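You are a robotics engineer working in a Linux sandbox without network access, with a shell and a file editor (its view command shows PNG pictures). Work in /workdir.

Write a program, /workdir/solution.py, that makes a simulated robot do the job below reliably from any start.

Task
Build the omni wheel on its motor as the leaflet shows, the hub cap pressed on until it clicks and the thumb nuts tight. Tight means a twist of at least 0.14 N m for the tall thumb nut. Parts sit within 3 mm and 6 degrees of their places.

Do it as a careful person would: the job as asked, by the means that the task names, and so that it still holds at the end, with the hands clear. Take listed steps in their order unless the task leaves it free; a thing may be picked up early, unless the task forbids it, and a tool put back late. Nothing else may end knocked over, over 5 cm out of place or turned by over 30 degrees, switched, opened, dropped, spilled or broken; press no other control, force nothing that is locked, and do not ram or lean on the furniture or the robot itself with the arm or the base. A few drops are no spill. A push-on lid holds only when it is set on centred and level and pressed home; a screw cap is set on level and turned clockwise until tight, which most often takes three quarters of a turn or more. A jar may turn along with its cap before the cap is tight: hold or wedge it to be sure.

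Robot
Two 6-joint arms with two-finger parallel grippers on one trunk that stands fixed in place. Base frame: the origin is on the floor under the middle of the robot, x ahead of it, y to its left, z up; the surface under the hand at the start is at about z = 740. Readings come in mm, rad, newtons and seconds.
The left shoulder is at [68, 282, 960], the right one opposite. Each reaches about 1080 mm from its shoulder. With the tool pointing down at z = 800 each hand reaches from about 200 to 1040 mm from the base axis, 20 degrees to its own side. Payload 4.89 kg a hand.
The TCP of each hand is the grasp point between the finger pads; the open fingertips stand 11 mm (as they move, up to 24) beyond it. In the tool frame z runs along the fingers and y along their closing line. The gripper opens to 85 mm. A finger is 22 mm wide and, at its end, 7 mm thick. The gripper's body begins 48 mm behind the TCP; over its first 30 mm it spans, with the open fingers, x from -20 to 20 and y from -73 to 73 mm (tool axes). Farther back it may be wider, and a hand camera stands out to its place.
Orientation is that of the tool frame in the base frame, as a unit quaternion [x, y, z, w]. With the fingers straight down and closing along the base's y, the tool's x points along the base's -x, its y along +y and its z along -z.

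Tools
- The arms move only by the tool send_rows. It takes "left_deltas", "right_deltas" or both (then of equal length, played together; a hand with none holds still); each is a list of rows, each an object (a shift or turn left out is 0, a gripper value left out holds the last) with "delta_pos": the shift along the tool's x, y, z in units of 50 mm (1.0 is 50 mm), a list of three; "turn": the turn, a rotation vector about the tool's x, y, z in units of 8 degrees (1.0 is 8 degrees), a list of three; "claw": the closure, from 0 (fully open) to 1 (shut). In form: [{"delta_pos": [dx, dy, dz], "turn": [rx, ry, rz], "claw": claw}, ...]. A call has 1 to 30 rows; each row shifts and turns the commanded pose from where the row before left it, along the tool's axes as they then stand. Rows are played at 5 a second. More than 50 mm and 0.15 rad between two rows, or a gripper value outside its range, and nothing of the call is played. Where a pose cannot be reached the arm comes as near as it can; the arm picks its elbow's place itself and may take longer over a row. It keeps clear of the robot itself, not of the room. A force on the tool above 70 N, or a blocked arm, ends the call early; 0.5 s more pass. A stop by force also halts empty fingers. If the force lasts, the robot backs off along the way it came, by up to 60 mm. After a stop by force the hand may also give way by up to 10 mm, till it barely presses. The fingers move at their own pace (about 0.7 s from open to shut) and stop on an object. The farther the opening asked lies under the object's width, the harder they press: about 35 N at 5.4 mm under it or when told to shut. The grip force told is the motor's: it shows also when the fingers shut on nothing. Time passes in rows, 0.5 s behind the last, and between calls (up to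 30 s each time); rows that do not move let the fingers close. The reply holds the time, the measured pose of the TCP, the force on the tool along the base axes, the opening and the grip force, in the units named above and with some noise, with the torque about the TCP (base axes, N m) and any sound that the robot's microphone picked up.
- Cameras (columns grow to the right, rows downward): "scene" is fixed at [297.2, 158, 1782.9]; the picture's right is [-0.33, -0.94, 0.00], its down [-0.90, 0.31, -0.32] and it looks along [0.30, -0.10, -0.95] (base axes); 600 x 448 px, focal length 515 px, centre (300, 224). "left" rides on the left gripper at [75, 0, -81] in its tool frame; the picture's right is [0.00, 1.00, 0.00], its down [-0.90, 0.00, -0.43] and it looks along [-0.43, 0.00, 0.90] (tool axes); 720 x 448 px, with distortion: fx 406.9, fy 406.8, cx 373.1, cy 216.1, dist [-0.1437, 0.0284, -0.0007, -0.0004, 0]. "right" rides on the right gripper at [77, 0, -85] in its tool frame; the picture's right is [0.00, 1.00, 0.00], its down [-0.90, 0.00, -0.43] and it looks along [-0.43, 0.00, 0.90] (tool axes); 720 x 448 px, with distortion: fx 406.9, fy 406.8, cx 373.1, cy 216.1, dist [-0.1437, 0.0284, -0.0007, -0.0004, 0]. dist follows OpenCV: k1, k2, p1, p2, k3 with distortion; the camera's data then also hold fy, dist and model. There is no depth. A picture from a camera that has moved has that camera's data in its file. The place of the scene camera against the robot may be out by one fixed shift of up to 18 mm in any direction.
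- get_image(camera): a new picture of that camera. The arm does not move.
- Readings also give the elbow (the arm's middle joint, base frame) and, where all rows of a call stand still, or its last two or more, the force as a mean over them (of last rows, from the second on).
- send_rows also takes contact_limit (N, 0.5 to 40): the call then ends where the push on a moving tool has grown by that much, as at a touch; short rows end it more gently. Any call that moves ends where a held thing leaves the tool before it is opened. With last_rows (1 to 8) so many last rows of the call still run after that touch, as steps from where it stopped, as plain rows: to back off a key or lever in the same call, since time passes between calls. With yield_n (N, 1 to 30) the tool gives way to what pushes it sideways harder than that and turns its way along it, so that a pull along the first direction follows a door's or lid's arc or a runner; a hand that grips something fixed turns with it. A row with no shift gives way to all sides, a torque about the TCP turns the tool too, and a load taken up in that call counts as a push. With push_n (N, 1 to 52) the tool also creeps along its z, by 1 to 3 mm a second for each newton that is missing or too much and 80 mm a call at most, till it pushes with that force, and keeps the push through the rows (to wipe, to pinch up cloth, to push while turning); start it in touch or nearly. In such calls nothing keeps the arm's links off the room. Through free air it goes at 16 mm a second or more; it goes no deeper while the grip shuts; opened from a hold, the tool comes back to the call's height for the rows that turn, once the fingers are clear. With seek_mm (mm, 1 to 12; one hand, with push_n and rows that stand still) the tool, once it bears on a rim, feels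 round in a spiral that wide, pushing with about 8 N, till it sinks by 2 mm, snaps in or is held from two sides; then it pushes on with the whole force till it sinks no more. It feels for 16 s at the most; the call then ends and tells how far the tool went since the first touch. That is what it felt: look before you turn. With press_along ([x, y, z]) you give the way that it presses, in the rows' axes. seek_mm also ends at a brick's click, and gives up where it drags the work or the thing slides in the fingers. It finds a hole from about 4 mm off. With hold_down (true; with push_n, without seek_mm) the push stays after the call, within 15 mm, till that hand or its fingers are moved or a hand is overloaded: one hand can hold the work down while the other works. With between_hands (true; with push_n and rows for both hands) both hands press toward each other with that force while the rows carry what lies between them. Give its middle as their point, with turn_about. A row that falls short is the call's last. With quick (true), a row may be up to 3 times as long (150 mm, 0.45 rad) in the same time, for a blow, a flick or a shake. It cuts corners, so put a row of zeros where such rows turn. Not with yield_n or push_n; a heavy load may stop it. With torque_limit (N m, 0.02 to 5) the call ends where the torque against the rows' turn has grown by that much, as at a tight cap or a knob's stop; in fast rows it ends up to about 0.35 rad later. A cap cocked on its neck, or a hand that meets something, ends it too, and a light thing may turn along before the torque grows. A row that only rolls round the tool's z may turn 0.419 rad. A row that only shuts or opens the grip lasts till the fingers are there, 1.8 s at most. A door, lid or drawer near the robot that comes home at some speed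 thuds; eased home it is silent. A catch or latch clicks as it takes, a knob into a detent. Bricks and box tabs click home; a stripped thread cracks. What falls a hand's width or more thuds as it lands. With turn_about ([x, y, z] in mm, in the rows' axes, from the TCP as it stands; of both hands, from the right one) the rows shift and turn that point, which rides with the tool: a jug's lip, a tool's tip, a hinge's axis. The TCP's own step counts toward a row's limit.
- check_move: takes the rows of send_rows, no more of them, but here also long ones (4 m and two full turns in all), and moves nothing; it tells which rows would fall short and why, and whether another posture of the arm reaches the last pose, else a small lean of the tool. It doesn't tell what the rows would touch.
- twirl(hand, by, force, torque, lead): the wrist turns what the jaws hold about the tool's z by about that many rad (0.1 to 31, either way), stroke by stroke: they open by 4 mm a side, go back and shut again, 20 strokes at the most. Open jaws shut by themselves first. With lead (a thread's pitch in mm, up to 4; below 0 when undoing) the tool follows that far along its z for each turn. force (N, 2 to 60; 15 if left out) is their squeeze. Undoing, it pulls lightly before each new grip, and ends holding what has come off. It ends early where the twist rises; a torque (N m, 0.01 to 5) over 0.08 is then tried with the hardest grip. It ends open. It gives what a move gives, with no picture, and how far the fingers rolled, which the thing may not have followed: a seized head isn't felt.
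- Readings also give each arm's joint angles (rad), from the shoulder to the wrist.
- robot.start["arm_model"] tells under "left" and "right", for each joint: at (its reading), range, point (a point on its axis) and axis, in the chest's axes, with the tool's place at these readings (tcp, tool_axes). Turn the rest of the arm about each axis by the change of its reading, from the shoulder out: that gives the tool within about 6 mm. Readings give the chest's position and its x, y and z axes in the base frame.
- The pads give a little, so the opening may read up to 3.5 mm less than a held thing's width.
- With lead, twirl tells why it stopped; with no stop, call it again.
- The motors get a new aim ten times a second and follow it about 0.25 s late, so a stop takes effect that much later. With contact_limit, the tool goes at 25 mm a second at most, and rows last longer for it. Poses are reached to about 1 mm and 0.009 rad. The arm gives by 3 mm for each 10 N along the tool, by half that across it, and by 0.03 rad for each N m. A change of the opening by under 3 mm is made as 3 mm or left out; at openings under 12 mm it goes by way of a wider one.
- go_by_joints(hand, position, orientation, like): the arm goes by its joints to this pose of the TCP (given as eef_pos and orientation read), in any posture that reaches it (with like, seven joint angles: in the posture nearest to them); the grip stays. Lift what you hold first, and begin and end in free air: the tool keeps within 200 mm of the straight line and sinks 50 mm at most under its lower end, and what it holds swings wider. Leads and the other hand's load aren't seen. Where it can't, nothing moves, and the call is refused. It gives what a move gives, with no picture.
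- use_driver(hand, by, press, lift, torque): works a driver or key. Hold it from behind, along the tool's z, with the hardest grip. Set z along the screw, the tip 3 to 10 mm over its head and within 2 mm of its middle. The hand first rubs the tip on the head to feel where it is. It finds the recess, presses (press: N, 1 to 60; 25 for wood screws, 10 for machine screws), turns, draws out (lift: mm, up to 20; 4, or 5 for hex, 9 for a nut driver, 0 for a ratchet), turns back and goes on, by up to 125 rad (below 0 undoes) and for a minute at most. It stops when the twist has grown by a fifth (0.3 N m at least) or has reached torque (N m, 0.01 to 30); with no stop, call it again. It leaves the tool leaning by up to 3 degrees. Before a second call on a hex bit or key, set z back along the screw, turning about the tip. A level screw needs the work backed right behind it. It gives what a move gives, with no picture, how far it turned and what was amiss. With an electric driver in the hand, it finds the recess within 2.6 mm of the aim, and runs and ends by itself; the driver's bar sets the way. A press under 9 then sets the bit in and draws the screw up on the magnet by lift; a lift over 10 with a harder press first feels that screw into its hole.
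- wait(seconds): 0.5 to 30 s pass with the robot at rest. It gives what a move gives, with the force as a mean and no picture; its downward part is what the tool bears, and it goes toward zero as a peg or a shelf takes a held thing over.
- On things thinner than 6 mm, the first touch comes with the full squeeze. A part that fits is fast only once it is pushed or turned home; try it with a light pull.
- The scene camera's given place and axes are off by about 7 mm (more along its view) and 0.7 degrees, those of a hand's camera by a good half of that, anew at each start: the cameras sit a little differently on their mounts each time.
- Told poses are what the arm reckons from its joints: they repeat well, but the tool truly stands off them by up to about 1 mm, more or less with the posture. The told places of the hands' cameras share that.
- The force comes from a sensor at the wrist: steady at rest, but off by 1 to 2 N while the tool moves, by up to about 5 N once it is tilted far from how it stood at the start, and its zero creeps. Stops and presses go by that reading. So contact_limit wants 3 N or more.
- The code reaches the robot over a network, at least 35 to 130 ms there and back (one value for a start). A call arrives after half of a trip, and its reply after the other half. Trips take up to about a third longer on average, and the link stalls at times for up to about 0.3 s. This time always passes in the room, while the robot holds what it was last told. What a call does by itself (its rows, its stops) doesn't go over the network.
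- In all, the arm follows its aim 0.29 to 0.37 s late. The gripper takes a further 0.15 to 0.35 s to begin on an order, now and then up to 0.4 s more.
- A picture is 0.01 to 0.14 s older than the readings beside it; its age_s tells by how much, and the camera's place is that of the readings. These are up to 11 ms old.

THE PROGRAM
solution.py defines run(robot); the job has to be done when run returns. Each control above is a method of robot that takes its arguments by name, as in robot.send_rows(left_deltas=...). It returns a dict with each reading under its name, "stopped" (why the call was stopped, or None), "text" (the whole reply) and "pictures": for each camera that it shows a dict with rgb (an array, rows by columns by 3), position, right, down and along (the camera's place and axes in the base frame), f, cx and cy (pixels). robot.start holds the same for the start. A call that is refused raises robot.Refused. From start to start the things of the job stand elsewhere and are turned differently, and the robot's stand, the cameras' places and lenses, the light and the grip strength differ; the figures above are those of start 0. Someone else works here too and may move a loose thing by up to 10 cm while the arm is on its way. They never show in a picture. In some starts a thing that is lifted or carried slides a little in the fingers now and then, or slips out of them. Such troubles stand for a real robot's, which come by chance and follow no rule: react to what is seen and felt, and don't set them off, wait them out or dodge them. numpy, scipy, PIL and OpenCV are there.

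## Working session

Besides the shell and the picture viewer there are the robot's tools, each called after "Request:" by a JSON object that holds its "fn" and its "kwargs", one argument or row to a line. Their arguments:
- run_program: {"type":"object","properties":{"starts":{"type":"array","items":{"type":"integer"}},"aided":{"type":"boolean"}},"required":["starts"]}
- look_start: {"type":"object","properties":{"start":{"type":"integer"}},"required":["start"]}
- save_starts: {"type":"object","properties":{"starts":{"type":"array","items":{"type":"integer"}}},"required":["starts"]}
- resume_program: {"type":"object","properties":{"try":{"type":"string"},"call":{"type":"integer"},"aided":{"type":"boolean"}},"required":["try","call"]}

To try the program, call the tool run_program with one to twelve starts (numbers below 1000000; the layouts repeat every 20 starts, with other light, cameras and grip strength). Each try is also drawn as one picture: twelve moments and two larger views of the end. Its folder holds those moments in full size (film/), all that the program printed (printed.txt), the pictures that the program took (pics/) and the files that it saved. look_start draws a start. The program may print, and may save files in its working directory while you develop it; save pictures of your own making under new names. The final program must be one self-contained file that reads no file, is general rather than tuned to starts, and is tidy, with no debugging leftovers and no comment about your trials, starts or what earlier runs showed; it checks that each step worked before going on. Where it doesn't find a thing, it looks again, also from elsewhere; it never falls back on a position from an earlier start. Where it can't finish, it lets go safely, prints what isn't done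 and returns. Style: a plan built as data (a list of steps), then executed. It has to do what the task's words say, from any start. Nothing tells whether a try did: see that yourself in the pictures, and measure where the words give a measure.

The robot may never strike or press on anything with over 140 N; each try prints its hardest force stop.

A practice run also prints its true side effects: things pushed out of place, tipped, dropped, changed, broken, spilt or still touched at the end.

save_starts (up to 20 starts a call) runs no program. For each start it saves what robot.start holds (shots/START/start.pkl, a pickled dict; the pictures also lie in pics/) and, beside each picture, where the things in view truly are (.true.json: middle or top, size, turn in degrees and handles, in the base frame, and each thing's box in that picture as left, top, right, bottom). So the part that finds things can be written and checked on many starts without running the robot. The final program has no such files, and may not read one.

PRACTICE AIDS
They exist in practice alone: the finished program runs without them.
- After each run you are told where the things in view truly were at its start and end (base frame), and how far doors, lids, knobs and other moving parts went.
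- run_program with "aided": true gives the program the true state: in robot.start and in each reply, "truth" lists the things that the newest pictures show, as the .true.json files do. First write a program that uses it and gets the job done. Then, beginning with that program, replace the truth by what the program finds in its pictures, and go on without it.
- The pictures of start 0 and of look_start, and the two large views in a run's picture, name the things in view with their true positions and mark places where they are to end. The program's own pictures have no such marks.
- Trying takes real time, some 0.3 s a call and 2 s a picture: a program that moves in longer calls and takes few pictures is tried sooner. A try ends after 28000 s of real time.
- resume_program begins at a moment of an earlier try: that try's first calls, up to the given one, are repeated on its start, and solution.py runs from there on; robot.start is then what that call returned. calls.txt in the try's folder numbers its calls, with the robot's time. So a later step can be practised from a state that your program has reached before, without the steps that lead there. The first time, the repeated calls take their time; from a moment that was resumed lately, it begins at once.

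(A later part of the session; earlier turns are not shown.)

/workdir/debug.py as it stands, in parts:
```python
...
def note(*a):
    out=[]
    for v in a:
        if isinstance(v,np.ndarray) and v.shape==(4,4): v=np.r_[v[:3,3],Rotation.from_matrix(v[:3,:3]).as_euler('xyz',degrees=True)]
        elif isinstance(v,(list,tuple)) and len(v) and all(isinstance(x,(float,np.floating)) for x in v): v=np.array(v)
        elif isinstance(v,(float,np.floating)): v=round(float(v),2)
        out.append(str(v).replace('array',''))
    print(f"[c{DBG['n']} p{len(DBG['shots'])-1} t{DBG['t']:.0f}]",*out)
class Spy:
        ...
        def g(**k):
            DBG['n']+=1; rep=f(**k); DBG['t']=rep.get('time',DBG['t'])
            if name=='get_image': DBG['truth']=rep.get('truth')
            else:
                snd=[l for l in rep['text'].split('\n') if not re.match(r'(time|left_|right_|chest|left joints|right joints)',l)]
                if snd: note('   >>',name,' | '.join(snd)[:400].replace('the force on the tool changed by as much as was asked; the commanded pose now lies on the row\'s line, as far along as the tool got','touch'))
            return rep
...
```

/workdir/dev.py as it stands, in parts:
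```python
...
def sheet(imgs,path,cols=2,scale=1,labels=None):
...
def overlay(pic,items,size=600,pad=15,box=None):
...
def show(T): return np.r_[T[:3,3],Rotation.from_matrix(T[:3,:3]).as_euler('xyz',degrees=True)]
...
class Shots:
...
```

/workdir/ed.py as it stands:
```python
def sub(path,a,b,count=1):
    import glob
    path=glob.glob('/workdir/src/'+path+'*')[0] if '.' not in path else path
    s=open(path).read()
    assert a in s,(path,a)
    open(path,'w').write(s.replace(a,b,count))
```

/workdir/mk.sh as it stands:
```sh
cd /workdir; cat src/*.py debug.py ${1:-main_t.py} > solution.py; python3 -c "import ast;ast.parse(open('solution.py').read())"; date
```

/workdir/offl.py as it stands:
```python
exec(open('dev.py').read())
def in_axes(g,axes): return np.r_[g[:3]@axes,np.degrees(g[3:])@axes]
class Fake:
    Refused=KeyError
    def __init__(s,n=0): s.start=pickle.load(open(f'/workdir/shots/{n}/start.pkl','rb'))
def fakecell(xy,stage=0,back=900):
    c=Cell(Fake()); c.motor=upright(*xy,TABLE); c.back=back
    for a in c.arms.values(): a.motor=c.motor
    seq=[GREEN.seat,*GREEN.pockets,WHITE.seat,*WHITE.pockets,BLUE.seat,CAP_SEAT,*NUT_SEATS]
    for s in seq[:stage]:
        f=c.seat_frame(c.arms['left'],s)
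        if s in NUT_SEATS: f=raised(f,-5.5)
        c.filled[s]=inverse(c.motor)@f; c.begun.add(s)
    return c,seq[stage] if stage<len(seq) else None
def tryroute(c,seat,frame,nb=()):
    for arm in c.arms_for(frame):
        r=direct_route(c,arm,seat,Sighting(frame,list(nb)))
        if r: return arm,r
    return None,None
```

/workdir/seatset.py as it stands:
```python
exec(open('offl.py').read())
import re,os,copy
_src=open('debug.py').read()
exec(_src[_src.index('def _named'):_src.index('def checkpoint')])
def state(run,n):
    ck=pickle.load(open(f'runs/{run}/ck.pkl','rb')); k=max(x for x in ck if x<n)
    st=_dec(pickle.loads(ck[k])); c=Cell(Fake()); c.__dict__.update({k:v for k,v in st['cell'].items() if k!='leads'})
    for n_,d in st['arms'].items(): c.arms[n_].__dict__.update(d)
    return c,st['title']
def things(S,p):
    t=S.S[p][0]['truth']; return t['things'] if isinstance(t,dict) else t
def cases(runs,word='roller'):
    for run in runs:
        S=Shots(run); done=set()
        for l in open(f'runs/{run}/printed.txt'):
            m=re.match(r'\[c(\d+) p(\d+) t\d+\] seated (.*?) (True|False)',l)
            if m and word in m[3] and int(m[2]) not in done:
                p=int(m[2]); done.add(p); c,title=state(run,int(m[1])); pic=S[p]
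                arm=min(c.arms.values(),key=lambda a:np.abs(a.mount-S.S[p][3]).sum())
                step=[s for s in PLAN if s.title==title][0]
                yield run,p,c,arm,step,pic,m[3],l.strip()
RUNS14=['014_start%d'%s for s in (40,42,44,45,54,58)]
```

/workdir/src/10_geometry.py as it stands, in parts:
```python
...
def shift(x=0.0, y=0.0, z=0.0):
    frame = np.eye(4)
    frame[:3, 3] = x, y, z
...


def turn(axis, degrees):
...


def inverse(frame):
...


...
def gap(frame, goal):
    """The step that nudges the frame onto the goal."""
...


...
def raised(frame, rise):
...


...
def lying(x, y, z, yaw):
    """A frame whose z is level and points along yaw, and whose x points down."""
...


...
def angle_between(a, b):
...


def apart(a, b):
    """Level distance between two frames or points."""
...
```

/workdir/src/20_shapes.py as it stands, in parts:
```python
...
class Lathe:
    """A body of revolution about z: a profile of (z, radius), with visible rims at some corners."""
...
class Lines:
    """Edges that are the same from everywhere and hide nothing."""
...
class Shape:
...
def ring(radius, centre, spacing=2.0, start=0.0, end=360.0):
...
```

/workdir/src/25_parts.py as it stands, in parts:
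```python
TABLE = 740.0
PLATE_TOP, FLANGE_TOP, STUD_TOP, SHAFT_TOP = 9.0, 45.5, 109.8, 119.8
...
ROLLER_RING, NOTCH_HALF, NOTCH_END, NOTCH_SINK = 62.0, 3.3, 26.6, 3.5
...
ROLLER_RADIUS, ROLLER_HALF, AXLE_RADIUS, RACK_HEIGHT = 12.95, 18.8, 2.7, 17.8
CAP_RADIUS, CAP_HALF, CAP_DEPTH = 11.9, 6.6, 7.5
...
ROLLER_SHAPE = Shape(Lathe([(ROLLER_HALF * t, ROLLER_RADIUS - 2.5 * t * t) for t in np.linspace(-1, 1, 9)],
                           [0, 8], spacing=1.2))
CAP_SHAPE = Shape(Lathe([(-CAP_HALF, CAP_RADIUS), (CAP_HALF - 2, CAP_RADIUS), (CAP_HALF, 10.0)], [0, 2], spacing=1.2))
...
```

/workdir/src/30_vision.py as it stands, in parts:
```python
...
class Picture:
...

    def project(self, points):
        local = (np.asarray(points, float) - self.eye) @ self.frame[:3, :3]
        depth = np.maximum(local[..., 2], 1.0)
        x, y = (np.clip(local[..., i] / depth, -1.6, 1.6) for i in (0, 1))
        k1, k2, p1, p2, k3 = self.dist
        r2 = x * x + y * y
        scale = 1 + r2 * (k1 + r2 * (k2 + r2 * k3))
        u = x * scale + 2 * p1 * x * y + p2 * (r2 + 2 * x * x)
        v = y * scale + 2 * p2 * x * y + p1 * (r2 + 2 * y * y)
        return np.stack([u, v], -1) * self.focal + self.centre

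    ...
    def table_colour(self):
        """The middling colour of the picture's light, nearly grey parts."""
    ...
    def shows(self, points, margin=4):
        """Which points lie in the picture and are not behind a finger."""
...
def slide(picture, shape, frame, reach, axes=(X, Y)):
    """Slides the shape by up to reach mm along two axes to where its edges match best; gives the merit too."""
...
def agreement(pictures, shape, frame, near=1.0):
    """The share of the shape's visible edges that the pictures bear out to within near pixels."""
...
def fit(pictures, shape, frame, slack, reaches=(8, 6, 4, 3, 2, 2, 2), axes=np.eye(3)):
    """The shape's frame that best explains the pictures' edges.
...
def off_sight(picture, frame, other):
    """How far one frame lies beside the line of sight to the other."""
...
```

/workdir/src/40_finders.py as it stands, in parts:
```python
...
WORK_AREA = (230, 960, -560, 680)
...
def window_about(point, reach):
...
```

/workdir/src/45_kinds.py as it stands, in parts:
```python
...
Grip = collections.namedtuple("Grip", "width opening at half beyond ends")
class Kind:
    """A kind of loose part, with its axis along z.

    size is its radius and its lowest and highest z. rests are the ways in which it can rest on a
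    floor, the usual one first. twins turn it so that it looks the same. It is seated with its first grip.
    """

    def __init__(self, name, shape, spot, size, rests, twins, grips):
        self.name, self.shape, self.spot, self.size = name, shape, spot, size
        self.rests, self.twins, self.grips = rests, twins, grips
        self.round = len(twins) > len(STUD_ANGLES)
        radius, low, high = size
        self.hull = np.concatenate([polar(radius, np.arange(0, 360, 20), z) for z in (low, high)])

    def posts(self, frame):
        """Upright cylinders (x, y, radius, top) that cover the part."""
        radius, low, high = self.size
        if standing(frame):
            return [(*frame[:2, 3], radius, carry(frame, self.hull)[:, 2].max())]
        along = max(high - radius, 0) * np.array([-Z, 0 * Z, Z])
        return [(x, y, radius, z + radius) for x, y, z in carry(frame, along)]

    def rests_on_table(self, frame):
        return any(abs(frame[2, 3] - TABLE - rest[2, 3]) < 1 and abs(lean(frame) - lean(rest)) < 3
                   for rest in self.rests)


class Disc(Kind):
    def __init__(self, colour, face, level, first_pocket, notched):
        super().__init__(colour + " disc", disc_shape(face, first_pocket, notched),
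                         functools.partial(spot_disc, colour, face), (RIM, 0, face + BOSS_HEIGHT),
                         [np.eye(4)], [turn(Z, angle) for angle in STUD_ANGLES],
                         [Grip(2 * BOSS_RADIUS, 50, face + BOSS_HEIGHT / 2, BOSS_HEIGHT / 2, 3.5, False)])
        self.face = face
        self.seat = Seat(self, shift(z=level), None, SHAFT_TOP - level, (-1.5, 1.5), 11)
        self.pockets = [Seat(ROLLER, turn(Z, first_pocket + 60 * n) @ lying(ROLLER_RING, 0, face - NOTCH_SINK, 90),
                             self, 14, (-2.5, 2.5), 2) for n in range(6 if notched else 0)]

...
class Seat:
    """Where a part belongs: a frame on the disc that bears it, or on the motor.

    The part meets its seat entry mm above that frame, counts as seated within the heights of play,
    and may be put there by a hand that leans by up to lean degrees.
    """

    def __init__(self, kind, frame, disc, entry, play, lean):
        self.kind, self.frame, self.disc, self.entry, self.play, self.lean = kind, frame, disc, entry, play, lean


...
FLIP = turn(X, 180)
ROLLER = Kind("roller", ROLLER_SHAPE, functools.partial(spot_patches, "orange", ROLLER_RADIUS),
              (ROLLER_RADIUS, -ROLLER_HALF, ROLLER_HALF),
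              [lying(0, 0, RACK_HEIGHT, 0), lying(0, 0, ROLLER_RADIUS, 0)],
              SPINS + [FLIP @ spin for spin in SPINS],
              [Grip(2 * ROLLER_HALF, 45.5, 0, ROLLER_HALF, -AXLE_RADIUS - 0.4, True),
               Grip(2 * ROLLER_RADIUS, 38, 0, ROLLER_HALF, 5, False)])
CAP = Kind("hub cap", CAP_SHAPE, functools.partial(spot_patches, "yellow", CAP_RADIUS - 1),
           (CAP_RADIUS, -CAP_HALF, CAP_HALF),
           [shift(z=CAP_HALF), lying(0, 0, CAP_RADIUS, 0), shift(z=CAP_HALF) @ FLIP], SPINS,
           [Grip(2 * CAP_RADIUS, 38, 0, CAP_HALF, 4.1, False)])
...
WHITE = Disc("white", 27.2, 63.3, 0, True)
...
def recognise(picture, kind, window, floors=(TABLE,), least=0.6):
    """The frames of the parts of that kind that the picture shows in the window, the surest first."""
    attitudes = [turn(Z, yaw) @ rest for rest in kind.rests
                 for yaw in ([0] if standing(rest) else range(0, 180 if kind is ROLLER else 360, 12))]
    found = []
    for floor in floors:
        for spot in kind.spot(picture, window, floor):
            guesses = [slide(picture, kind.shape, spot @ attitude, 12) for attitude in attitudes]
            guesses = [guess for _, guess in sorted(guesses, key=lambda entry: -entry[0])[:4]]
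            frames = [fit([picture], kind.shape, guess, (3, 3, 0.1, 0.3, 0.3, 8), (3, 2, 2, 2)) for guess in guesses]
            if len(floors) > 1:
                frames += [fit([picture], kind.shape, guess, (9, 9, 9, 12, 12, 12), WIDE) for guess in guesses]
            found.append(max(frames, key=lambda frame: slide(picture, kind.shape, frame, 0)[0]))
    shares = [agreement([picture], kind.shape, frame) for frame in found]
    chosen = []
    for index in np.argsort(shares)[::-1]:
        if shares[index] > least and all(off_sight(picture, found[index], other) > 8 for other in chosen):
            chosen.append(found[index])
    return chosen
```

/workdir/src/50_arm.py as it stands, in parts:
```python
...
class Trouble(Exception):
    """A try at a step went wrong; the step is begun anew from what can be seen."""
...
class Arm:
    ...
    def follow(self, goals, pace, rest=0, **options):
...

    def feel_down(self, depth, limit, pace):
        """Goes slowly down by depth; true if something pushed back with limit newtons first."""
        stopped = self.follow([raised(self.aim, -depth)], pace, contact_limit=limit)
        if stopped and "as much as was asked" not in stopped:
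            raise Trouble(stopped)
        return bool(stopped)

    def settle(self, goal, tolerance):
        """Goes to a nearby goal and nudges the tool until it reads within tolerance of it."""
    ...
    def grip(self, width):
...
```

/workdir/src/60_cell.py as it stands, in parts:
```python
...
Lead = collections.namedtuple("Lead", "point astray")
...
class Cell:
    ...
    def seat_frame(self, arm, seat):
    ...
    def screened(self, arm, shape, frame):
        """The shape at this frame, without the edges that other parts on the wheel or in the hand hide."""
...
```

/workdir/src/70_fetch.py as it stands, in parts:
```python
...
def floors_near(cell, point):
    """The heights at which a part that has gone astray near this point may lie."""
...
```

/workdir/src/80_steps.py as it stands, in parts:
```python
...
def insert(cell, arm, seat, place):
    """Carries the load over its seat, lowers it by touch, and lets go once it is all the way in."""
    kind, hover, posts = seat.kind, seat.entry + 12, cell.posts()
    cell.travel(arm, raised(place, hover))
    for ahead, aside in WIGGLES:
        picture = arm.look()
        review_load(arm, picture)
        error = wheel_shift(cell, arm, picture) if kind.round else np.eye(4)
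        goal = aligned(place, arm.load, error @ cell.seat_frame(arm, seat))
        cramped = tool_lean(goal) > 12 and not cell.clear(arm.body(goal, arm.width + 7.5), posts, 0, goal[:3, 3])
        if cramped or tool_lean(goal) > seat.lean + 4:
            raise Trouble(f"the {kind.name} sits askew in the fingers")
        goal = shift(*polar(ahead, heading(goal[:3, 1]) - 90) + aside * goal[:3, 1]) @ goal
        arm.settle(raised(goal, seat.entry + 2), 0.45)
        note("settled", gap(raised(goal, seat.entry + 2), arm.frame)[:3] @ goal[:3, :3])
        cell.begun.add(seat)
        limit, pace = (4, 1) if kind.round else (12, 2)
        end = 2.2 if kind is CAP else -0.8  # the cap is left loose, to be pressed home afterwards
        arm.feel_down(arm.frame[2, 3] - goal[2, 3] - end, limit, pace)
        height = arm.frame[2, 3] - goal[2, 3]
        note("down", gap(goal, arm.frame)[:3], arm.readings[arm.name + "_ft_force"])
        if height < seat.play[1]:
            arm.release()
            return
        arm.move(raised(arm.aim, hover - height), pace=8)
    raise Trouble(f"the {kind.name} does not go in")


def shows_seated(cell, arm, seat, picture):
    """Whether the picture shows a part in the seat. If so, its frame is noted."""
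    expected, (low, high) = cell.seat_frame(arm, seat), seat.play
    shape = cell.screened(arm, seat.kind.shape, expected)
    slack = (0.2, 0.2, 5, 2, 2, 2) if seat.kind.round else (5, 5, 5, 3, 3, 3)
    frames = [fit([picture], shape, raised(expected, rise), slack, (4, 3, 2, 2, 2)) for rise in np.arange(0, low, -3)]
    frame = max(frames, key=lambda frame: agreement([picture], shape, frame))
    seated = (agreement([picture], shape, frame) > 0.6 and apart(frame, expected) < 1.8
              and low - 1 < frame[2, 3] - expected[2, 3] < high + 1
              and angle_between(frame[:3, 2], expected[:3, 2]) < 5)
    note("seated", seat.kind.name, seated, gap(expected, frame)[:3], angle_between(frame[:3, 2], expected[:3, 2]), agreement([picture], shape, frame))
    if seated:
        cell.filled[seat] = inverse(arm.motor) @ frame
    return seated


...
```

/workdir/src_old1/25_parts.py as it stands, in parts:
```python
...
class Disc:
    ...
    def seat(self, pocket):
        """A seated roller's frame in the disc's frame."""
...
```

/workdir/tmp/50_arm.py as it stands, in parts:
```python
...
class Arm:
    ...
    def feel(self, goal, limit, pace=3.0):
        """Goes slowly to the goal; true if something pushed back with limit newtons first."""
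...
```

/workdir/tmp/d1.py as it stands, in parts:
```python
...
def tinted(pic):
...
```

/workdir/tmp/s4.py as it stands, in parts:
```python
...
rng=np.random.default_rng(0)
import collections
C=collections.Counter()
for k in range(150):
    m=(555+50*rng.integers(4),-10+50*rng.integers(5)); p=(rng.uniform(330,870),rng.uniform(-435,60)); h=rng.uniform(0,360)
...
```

```bash
cd /workdir && python3 - <<'E'
from ed import sub
sub('30','''    def project(self, points):''','''    def tinted(self, tint):
        """The picture with nothing left but one colour, which tint gives as weights of red, green and blue."""
        if tint is None:
            return self
        picture, table = copy.copy(self), self.table_colour()
        picture.soft = np.maximum(self.soft @ np.float32(tint * table.mean() / table), 0)[..., None].repeat(3, -1)
        return picture

    def project(self, points):''')
sub('10','import collections\n','import collections\nimport copy\n')
sub('45','''    floor, the usual one first. twins turn it so that it looks the same. It is seated with its first grip.
    """

    def __init__(self, name, shape, spot, size, rests, twins, grips):
        self.name, self.shape, self.spot, self.size = name, shape, spot, size
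''','''    floor, the usual one first. twins turn it so that it looks the same. It is seated with its first grip.
    tint picks out its colour.
    """

    def __init__(self, name, shape, spot, size, rests, twins, grips, tint=None):
        self.name, self.shape, self.spot, self.size, self.tint = name, shape, spot, size, tint
''')
sub('45','''        self.seat = Seat(self, shift(z=level), None, SHAFT_TOP - level, (-1.5, 1.5), 11)
        self.pockets = [Seat(ROLLER, turn(Z, first_pocket + 60 * n) @ lying(ROLLER_RING, 0, face - NOTCH_SINK, 90),
                             self, 14, (-2.5, 2.5), 2) for n in range(6 if notched else 0)]''',
'''        self.seat = Seat(self, shift(z=level), None, SHAFT_TOP - level, (-1.5, 1.5), 11, (5, 5, 5, 3, 3, 3))
        self.pockets = [Seat(ROLLER, turn(Z, first_pocket + 60 * n) @ lying(ROLLER_RING, 0, face - NOTCH_SINK, 90),
                             self, 14, (-2.5, 2.5), 2, (0.6, 0.6, 1, 2, 2, 2)) for n in range(6 if notched else 0)]''')
sub('45','''    and may be put there by a hand that leans by up to lean degrees.
    """

    def __init__(self, kind, frame, disc, entry, play, lean):
        self.kind, self.frame, self.disc, self.entry, self.play, self.lean = kind, frame, disc, entry, play, lean
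''','''    and may be put there by a hand that leans by up to lean degrees. slack is that of the fit to a picture.
    """

    def __init__(self, kind, frame, disc, entry, play, lean, slack=(0.2, 0.2, 5, 2, 2, 2)):
        self.kind, self.frame, self.disc = kind, frame, disc
        self.entry, self.play, self.lean, self.slack = entry, play, lean, slack
''')
sub('45','''               Grip(2 * ROLLER_RADIUS, 38, 0, ROLLER_HALF, 5, False)])''','''               Grip(2 * ROLLER_RADIUS, 38, 0, ROLLER_HALF, 5, False)], X - Z)''')
sub('80','''    shape = cell.screened(arm, seat.kind.shape, expected)
    slack = (0.2, 0.2, 5, 2, 2, 2) if seat.kind.round else (5, 5, 5, 3, 3, 3)
    frames = [fit([picture], shape, raised(expected, rise), slack, (4, 3, 2, 2, 2)) for rise in np.arange(0, low, -3)]
    frame = max(frames, key=lambda frame: agreement([picture], shape, frame))
    seated = (agreement([picture], shape, frame) > 0.6 and apart(frame, expected) < 1.8
''','''    shape, picture = cell.screened(arm, seat.kind.shape, expected), picture.tinted(seat.kind.tint)
    frames = [fit([picture], shape, raised(expected, rise), seat.slack, (4, 3, 2, 2, 2))
              for rise in np.arange(0, low, -3)]
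    frame = max(frames, key=lambda frame: agreement([picture], shape, frame))
    seated = (agreement([picture], shape, frame) > 0.6 and apart(frame, expected) < 2.2
''')
sub('50','''    def feel_down(self, depth, limit, pace):
        """Goes slowly down by depth; true if something pushed back with limit newtons first."""
        stopped = self.follow([raised(self.aim, -depth)], pace, contact_limit=limit)
        if stopped and "as much as was asked" not in stopped:
            raise Trouble(stopped)
        return bool(stopped)
''','''    def feel(self, goal, limit, pace):
        """Goes slowly to the goal; true if something pushed back with limit newtons first."""
        stopped = self.follow([goal], pace, contact_limit=limit)
        if stopped and "as much as was asked" not in stopped:
            raise Trouble(stopped)
        return bool(stopped)

    def feel_down(self, depth, limit, pace):
        return self.feel(raised(self.aim, -depth), limit, pace)
''')
sub('80','''        arm.settle(raised(goal, seat.entry + 2), 0.45)
        note("settled", gap(raised(goal, seat.entry + 2), arm.frame)[:3] @ goal[:3, :3])
        cell.begun.add(seat)
        limit, pace = (4, 1) if kind.round else (12, 2)
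        end = 2.2 if kind is CAP else -0.8  # the cap is left loose, to be pressed home afterwards
        arm.feel_down(arm.frame[2, 3] - goal[2, 3] - end, limit, pace)
        height''','''        cell.begun.add(seat)
        if arm.feel(raised(goal, seat.entry + 2), 10, pace=5):
            cell.leads[kind].insert(0, Lead(goal @ arm.load.held[:, 3] [:4] if False else (goal @ arm.load.held)[:3, 3], True))
            raise Trouble(f"something is in the way of the {kind.name}")
        arm.settle(raised(goal, seat.entry + 2), 0.45)
        note("settled", gap(raised(goal, seat.entry + 2), arm.frame)[:3] @ goal[:3, :3])
        limit, pace = (4, 1) if kind.round else (12, 2)
        end = 2.2 if kind is CAP else -0.8  # the cap is left loose, to be pressed home afterwards
        arm.feel_down(arm.frame[2, 3] - goal[2, 3] - end, limit, pace)
        height''')
sub('80','''            cell.leads[kind].insert(0, Lead(goal @ arm.load.held[:, 3] [:4] if False else (goal @ arm.load.held)[:3, 3], True))
''','')
E
grep -n "hub cap" -A22 runs/014_start54/printed.txt | cut -c1-240 | sed -n 1,48p
```

```text
2:[c5 p1 t14] motor [603.95  40.46 740.     0.     0.    -0.71] shift [-8.05 15.46] back 858.35 {'green disc': 2, 'white disc': 2, 'blue disc': 2, 'roller': 12, 'hub cap': 1}
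3-[c5 p1 t14] == next: learn the right camera
4-[c16 p6 t46] right mount [-0.37  1.26 -5.77 -0.11  0.21  0.25] motor [604.61  39.92 739.92  -0.     0.01   0.09] bias [ 0.31 -0.3   0.  ] [0.96 0.96 0.8  0.96 0.96]
5-[c16 p6 t46] == next: learn the left camera
6-[c27 p11 t78] left mount [-2.8   0.41  2.05  0.02  0.44 -0.8 ] motor [604.93  40.01 740.03   0.     0.01   0.07] bias [0.23 0.19 0.  ] [0.98 0.94 0.86 0.95 0.92]
7-[c27 p11 t78] == next: lay the green disc
8-[c29 p12 t83] examine green disc [778. 242. 740.] False [(([779.5, 241.3, 740. ]), 0.99)]
9-[c29 p12 t83] route 0.7 grasp [ 779.52  241.32  781.42  179.99    0.01 -179.06] place [ 604.94   40.01  827.36  180.     -0.01 -179.93] lean 0.02 0.01
10-[c33 p12 t90] at grasp [-0.41 -0.37 -0.28] [0.5 0.1 0.9]
11-[c34 p12 t92] gripped 36.0 32.0 [1.  0.3 1. ]
12-[c37 p13 t97] in hand 0.98 [ 0.07 -0.06  0.22  0.01 -0.13  0.02] width 36.0
13-[c38 p13 t99] settled [ 0.1  -0.04 -0.35]
14-[c40 p13 t109] down [-0.2  -0.14 -0.05] [0.2 0.4 4.3]
15-[c45 p14 t117] seated green disc True [-0.17  0.   -0.1 ] 0.04 0.87
16-[c45 p14 t117] == next: lay lower roller 1
17-[c48 p15 t126] examine roller [ 551. -257.  740.] False [(([ 546.2, -140.2,  757.8]), 0.98), (([ 631.7, -252.9,  757.8]), 0.97), (([ 547.8, -254.2,  757.8]), 0.94), (([ 630.5, -196. ,  757.8]), 0.92), (([ 546.9, -197.3,  757.8]), 0.92)]
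18-[c48 p15 t126] route 2.22 grasp [ 547.83 -254.19  783.84  179.91    0.    -88.7 ] place [ 657.95   71.22  825.37 -179.97    0.01 -149.7 ] lean 0.09 0.04
19-[c53 p15 t137] at grasp [0.73 0.4  0.34] [-0.3 -0.5  0.1]
20-[c54 p15 t139] gripped 38.1 32.0 [-0.3 -0.4  0.2]
21-[c57 p16 t145] in hand 0.99 [ 0.35  0.31  0.7  -0.01 -0.02 -0.01] width 38.1
22-[c57 p16 t145] wheel [ 0.01  0.1   0.01  0.   -0.   -0.26] 0.84
23-[c59 p16 t148] settled [-0.28 -0.41 -0.  ]
24-[c60 p16 t152] down [ 0.54 -0.52  0.21] [-0.2 -0.8  1.3]
--
179:[c325 p65 t674] == next: set the hub cap on
180:[c327 p66 t678] examine hub cap [ 653. -370.  740.] False [(([ 649.8, -368.6,  746.6]), 0.82)]
181-[c329 p67 t683] relay to [ 417. -105.  740.] [0, None, None, None, None, None, None, None, None, None, None, None, None, None]
182-[c330 p68 t683] relay to [425. 166. 740.] [0, None, None, None, None, None, None, None, None, None, None, None, None, None]
183:[c333 p70 t700] examine hub cap [ 653. -370.  740.] False [(([ 649.4, -368.5,  746.6]), 0.82)]
184-[c335 p71 t704] relay to [ 417. -105.  740.] [0, None, None, None, None, None, None, None, None, None, None, None, None, None]
185-[c336 p72 t704] relay to [425. 166. 740.] [0, None, None, None, None, None, None, None, None, None, None, None, None, None]
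186-[c338 p73 t720] sweep [ 430. -300.  740.] []
187-[c340 p74 t724] sweep [ 720. -300.  740.] [(([ 652., -368.]), 0.92)]
188:[c342 p75 t727] examine hub cap [ 651.87 -368.35  746.6 ] False [(([ 649.7, -368.6,  746.6]), 0.68)]
189-[c344 p76 t730] two views [ 652.21 -368.18  745.33    0.05   -0.13   -0.  ] -156.8 [0.82 0.98] [0.84 0.9 ]
190-[c344 p76 t730] route 0.22 grasp [ 652.17 -368.2   765.38  179.95    0.13  180.  ] place [ 604.62   39.92  878.86  180.     -0.01 -149.91] lean 0.14 0.01
191-[c350 p76 t741] at grasp [-0.14 -0.2  -0.22] [-1.3 -1.5  1.1]
192-[c351 p76 t742] gripped 24.0 31.7 [-0.7 -1.2  1. ]
193-[c354 p77 t748] in hand 0.89 [ 0.01  0.43 -0.92 -0.01  0.77  0.  ] width 24.0
194-[c354 p77 t748] wheel [-0.18  0.08 -0.01  0.01  0.   -0.  ] 0.83
195-[c356 p77 t751] settled [-0.38  0.23  0.16]
196-[c357 p77 t753] down [-0.09  0.19  2.45] [-1.9 -0.4  0.7]
197:[c362 p78 t761] seated hub cap True [-0.12  0.07  0.64] 0.65 0.92
198:[c362 p78 t761] == next: press the hub cap home
199-[c367 p78 t779]    >> send_rows heard: snap | stopped in row 19 (left hand): touch
200-[c367 p78 t779] press 25 [ 0.59 -0.32 -5.07] ['snap']
201:[c371 p79 t785] seated hub cap True [-0.03  0.02 -0.32] 0.54 0.91
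202-[c371 p79 t785] == next: set thumb nut 1 on
```

```bash
cd /workdir && cat > tmp/d2.py <<'E'
exec(open('seatset.py').read())
ims=[]
for run in ['014_start54','014_start40','014_start44']+['013_start%d'%s for s in (21,23,26,27,28,32)]:
    S=Shots(run)
    for l in open(f'runs/{run}/printed.txt'):
        m=re.match(r'\[c(\d+) p(\d+) t\d+\] examine hub cap',l)
        if m:
            p=int(m[2]); pic=S[p]; t=[x for x in things(S,p) if 'cap' in x['name']]
            if not t: continue
            t=t[0]; F=shift(*t['centre'])
            a=fit([pic],CAP_SHAPE,F,(3,3,.1,.3,.3,8),(4,3,2,2)); b=fit([pic],CAP_SHAPE,slide(pic,CAP_SHAPE,F@FLIP,12)[1],(3,3,.1,.3,.3,8),(4,3,2,2))
            r=recognise(pic,CAP,window_about(F[:3,3],140),(TABLE,),.55)
            print(run,p,t['centre'],[ (round(agreement([pic],CAP_SHAPE,f),2),round(slide(pic,CAP_SHAPE,f,0)[0],3)) for f in (a,b)],[show(f) for f in r])
            if len(ims)<12: ims+=[overlay(pic,[(CAP_SHAPE,f)],size=330,box=(*pic.project(F[:3,3]),80)) for f in (a,b)]
sheet(ims,'tmp/o.png',cols=4)
E
python3 tmp/d2.py
```

```text
014_start54 66 [652.0, -368.0, 747.0] [(np.float64(0.83), np.float64(0.628)), (np.float64(0.79), np.float64(0.645))] [array([ 649.78, -368.57,  746.6 ,  179.98,    0.01,    0.  ])]
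014_start54 70 [652.0, -368.0, 747.0] [(np.float64(0.84), np.float64(0.646)), (np.float64(0.95), np.float64(0.665))] [array([ 649.45, -368.47,  746.6 , -180.  ,   -0.  ,    0.  ])]
014_start54 75 [652.0, -368.0, 747.0] [(np.float64(0.84), np.float64(0.645)), (np.float64(0.66), np.float64(0.653))] [array([ 649.71, -368.57,  746.6 ,  179.98,    0.01,    0.  ])]
014_start40 69 [776.0, -325.0, 747.0] [(np.float64(0.84), np.float64(0.666)), (np.float64(0.8), np.float64(0.631))] [array([ 775.96, -325.26,  746.6 ,    0.02,    0.01,    0.  ])]
014_start44 70 [475.0, -133.0, 747.0] [(np.float64(0.91), np.float64(0.765)), (np.float64(0.78), np.float64(0.61))] [array([ 474.82, -132.19,  746.6 ,   -0.03,   -0.02,   -0.  ])]
013_start21 27 [525.0, -285.0, 747.0] [(np.float64(0.91), np.float64(0.684)), (np.float64(0.68), np.float64(0.661))] [array([ 525.11, -284.04,  746.6 ,   -0.02,   -0.04,    0.  ])]
013_start23 28 [371.0, -16.0, 747.0] [(np.float64(0.98), np.float64(0.811)), (np.float64(0.69), np.float64(0.652))] [array([371.51, -15.74, 746.6 ,  -0.05,  -0.01,  -0.  ])]
013_start26 28 [497.0, -198.0, 747.0] [(np.float64(0.85), np.float64(0.758)), (np.float64(0.9), np.float64(0.665))] [array([ 496.83, -197.76,  746.6 ,    0.  ,    0.01,    0.  ])]
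013_start27 28 [561.0, -376.0, 747.0] [(np.float64(0.76), np.float64(0.596)), (np.float64(0.72), np.float64(0.641))] [array([ 558.47, -376.32,  746.6 , -179.99,   -0.02,    0.  ])]
013_start28 28 [312.0, -273.0, 747.0] [(np.float64(0.9), np.float64(0.803)), (np.float64(0.74), np.float64(0.709))] [array([ 312.79, -272.97,  746.6 ,   -0.02,   -0.02,    0.  ])]
013_start32 30 [475.0, -195.0, 747.0] [(np.float64(0.89), np.float64(0.747)), (np.float64(0.71), np.float64(0.643))] [array([ 474.5 , -195.81,  746.6 ,   -0.03,   -0.06,   -0.01])]
013_start32 31 [384.0, -160.0, 747.0] [(np.float64(0.79), np.float64(0.685)), (np.float64(0.72), np.float64(0.592))] [array([ 384.44, -160.86,  746.6 ,   -0.03,    0.01,   -0.  ])]
013_start32 32 [384.0, -160.0, 747.0] [(np.float64(0.9), np.float64(0.735)), (np.float64(0.64), np.float64(0.612))] [array([ 384.32, -160.16,  746.6 ,   -0.08,   -0.05,   -0.01])]
```

View /workdir/tmp/o.png

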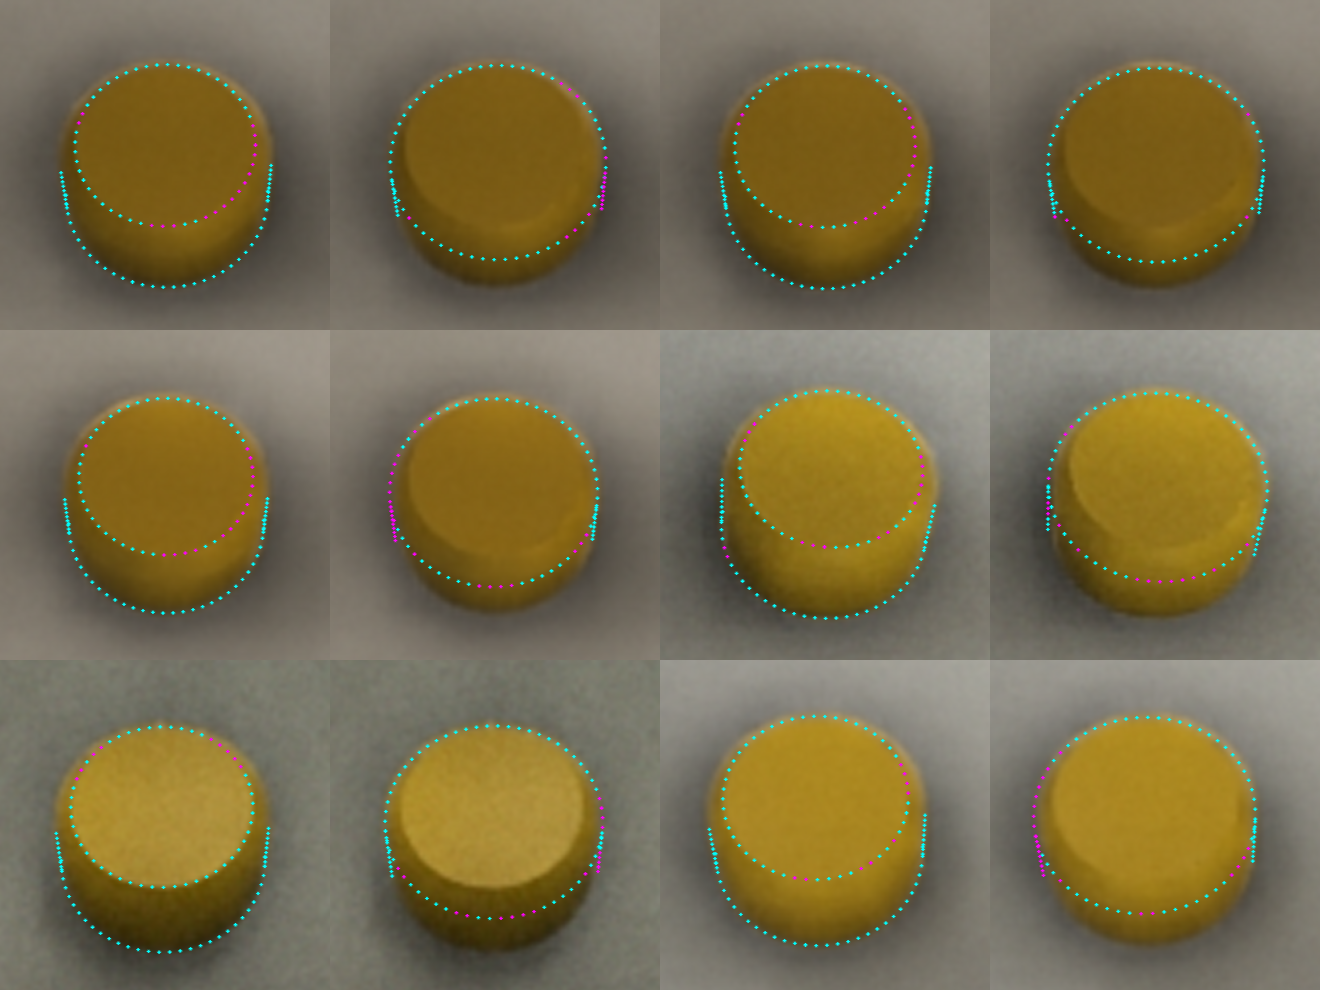

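```bash
cd /workdir && python3 - <<'E'
from ed import sub
sub('25','''CAP_SHAPE = Shape(Lathe([(-CAP_HALF, CAP_RADIUS), (CAP_HALF - 2, CAP_RADIUS), (CAP_HALF, 10.0)], [0, 2], spacing=1.2))''',
'''CAP_SHAPE = Shape(Lathe([(-CAP_HALF, CAP_RADIUS), (CAP_HALF - 2, CAP_RADIUS), (CAP_HALF, 10.0)], [0, 2], spacing=1.2),
                  Lines(ring(6.1, -CAP_HALF * Z, 0.8)))''')
sub('70','''def leads_from_above(cell, kind, point, yaw):''','''def loose_parts(cell, kind, picture, window, floors, least):
    """The frames of the parts of that kind in the picture, but for those that are seated."""
    seated = [cell.motor @ frame for seat, frame in cell.filled.items() if seat.kind is kind]
    return [frame for frame in recognise(picture, kind, window, floors, least)
            if all(off_sight(picture, frame, other) > kind.size[0] + 3 for other in seated)]


def leads_from_above(cell, kind, point, yaw):''')
sub('70','''    frames = recognise(picture, kind, WORK_AREA, least=0.5)
''','''    frames = loose_parts(cell, kind, picture, WORK_AREA, (TABLE,), 0.5)
''')
sub('70','''    seated = [arm.motor @ frame for seat, frame in cell.filled.items() if seat.kind is kind]
    for attempt''','''    for attempt''')
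sub('70','''        frames = [frame for frame in recognise(picture, kind, window_about(point, 140), floors, 0.55)
                  if all(off_sight(picture, frame, other) > 5 for other in seated)]
''','''        frames = loose_parts(cell, kind, picture, window_about(point, 140), floors, 0.55)
''')
E
python3 tmp/d2.py | sed 's/np.float64//g'
cat > tmp/d3.py <<'E'
exec(open('seatset.py').read())
run='014_start58'; S=Shots(run)
for l in open(f'runs/{run}/printed.txt'):
    m=re.match(r'\[c(\d+) p(\d+) t\d+\] (examine roller|sweep) \[(.*?)\] (True)?',l)
    if m and 60<int(m[2])<110:
        p=int(m[2]); c,_=state(run,int(m[1])); pic=S[p]; pt=np.array(m[4].split(),float)
        s=WHITE.pockets[5]; c.filled[s]=inverse(c.motor)@c.seat_frame(c.arms['left'],s)
        fl=floors_near(c,pt) if m[5] else (TABLE,)
        r=loose_parts(c,ROLLER,pic,WORK_AREA if m[3]=='sweep' else window_about(pt,140),fl,.5)
        if r: print(p,m[3],m[5],[(f[:3,3].round(),round(agreement([pic],ROLLER_SHAPE,f),2),round(agreement([pic.tinted(X-Z)],ROLLER_SHAPE,f),2)) for f in r])
E
time python3 tmp/d3.py | sed 's/np.float64//g;s/array//g'
```

```text
014_start54 66 [652.0, -368.0, 747.0] [((0.83), (0.628)), ((0.5), (0.405))] [array([ 651.72, -368.09,  746.6 ,   -0.02,   -0.03,    0.  ])]
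014_start54 70 [652.0, -368.0, 747.0] [((0.84), (0.646)), ((0.58), (0.419))] [array([ 651.52, -368.06,  746.6 ,   -0.05,   -0.02,   -0.  ])]
014_start54 75 [652.0, -368.0, 747.0] [((0.84), (0.645)), ((0.43), (0.419))] [array([ 651.69, -368.1 ,  746.6 ,   -0.02,   -0.02,    0.  ])]
014_start40 69 [776.0, -325.0, 747.0] [((0.84), (0.666)), ((0.47), (0.402))] [array([ 775.96, -325.26,  746.6 ,    0.02,    0.01,    0.  ])]
014_start44 70 [475.0, -133.0, 747.0] [((0.91), (0.765)), ((0.48), (0.383))] [array([ 474.82, -132.19,  746.6 ,   -0.03,   -0.02,   -0.  ])]
013_start21 27 [525.0, -285.0, 747.0] [((0.91), (0.684)), ((0.42), (0.415))] [array([ 525.11, -284.04,  746.6 ,   -0.02,   -0.04,    0.  ])]
013_start23 28 [371.0, -16.0, 747.0] [((0.98), (0.811)), ((0.43), (0.41))] [array([371.51, -15.74, 746.6 ,  -0.05,  -0.01,  -0.  ])]
013_start26 28 [497.0, -198.0, 747.0] [((0.85), (0.758)), ((0.57), (0.425))] [array([ 496.83, -197.76,  746.6 ,    0.  ,    0.01,    0.  ])]
013_start27 28 [561.0, -376.0, 747.0] [((0.76), (0.596)), ((0.46), (0.401))] [array([ 560.58, -376.3 ,  746.6 ,   -0.01,   -0.03,    0.  ])]
013_start28 28 [312.0, -273.0, 747.0] [((0.9), (0.803)), ((0.47), (0.437))] [array([ 312.79, -272.97,  746.6 ,   -0.02,   -0.02,    0.  ])]
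013_start32 30 [475.0, -195.0, 747.0] [((0.89), (0.747)), ((0.45), (0.409))] [array([ 474.5 , -195.81,  746.6 ,   -0.03,   -0.06,   -0.01])]
013_start32 31 [384.0, -160.0, 747.0] [((0.79), (0.685)), ((0.46), (0.374))] [array([ 384.44, -160.86,  746.6 ,   -0.03,    0.01,   -0.  ])]
013_start32 32 [384.0, -160.0, 747.0] [((0.9), (0.735)), ((0.39), (0.385))] [array([ 384.32, -160.16,  746.6 ,   -0.08,   -0.05,   -0.01])]
75 sweep None [(([946.,  23., 758.]), (0.57), (0.39))]
77 examine roller None [(([535.,  86., 753.]), (0.51), (0.33))]
98 sweep None [(([572., 127., 753.]), (0.75), (0.31))]
100 examine roller None [(([690., 118., 753.]), (0.54), (0.41))]
real	0m50.489s
user	0m50.088s
sys	0m0.828s
```

```bash
cd /workdir && cat > tmp/d4.py <<'E'
exec(open('seatset.py').read())
out=[]
for run in RUNS14:
    S=Shots(run); k=0
    for l in open(f'runs/{run}/printed.txt'):
        m=re.match(r'\[c(\d+) p(\d+) t\d+\] (examine roller) \[(.*?)\] (True)?',l)
        if m and k<14:
            k+=1; p=int(m[2]); pic=S[p]; pt=np.array(m[4].split(),float)
            t=[x for x in things(S,p) if 'roller' in x['name'] and x['centre'][2]<770 and apart(x['centre'],pt)<100]
            for x in t:
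                F=lying(*x['centre'],x['yaw']+90)
                if not pic.shows(F[:3,3][None],30)[0]: continue
                f=fit([pic],ROLLER_SHAPE,F,(3,3,.1,.3,.3,8),(4,3,2,2)); T=pic.tinted(X-Z); g=fit([T],ROLLER_SHAPE,F,(3,3,.1,.3,.3,8),(4,3,2,2))
                out.append([agreement([pic],ROLLER_SHAPE,f),agreement([T],ROLLER_SHAPE,f),agreement([T],ROLLER_SHAPE,g),apart(f,F),apart(g,F),apart(f,g),angle_between(f[:3,2],F[:3,2]),angle_between(g[:3,2],F[:3,2])])
print(len(out));print(np.percentile(out,[0,2,10,50,90,98,100],axis=0))
E
time python3 tmp/d4.py
```

```text
161
[[0.42 0.46 0.45 0.03 0.02 0.01 0.04 0.02]
 [0.83 0.76 0.78 0.08 0.22 0.01 0.06 0.03]
 [0.86 0.81 0.84 0.21 0.32 0.04 0.1  0.07]
 [0.93 0.88 0.91 0.71 0.74 0.16 0.32 0.27]
 [0.97 0.95 0.96 1.31 1.39 0.28 0.84 0.7 ]
 [0.98 0.98 0.98 1.49 1.58 0.43 1.12 0.85]
 [1.   1.   0.99 1.7  1.73 0.48 1.82 1.88]]
real	0m5.435s
user	0m5.531s
sys	0m0.104s
```

```bash
cd /workdir && python3 - <<'E'
from ed import sub
sub('45','''    shares = [agreement([picture], kind.shape, frame) for frame in found]
    chosen = []''','''    tinted = picture.tinted(kind.tint)
    shares, chosen = [agreement([tinted], kind.shape, frame) for frame in found], []''')
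E
sh mk.sh
```

```text
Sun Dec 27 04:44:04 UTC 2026
```

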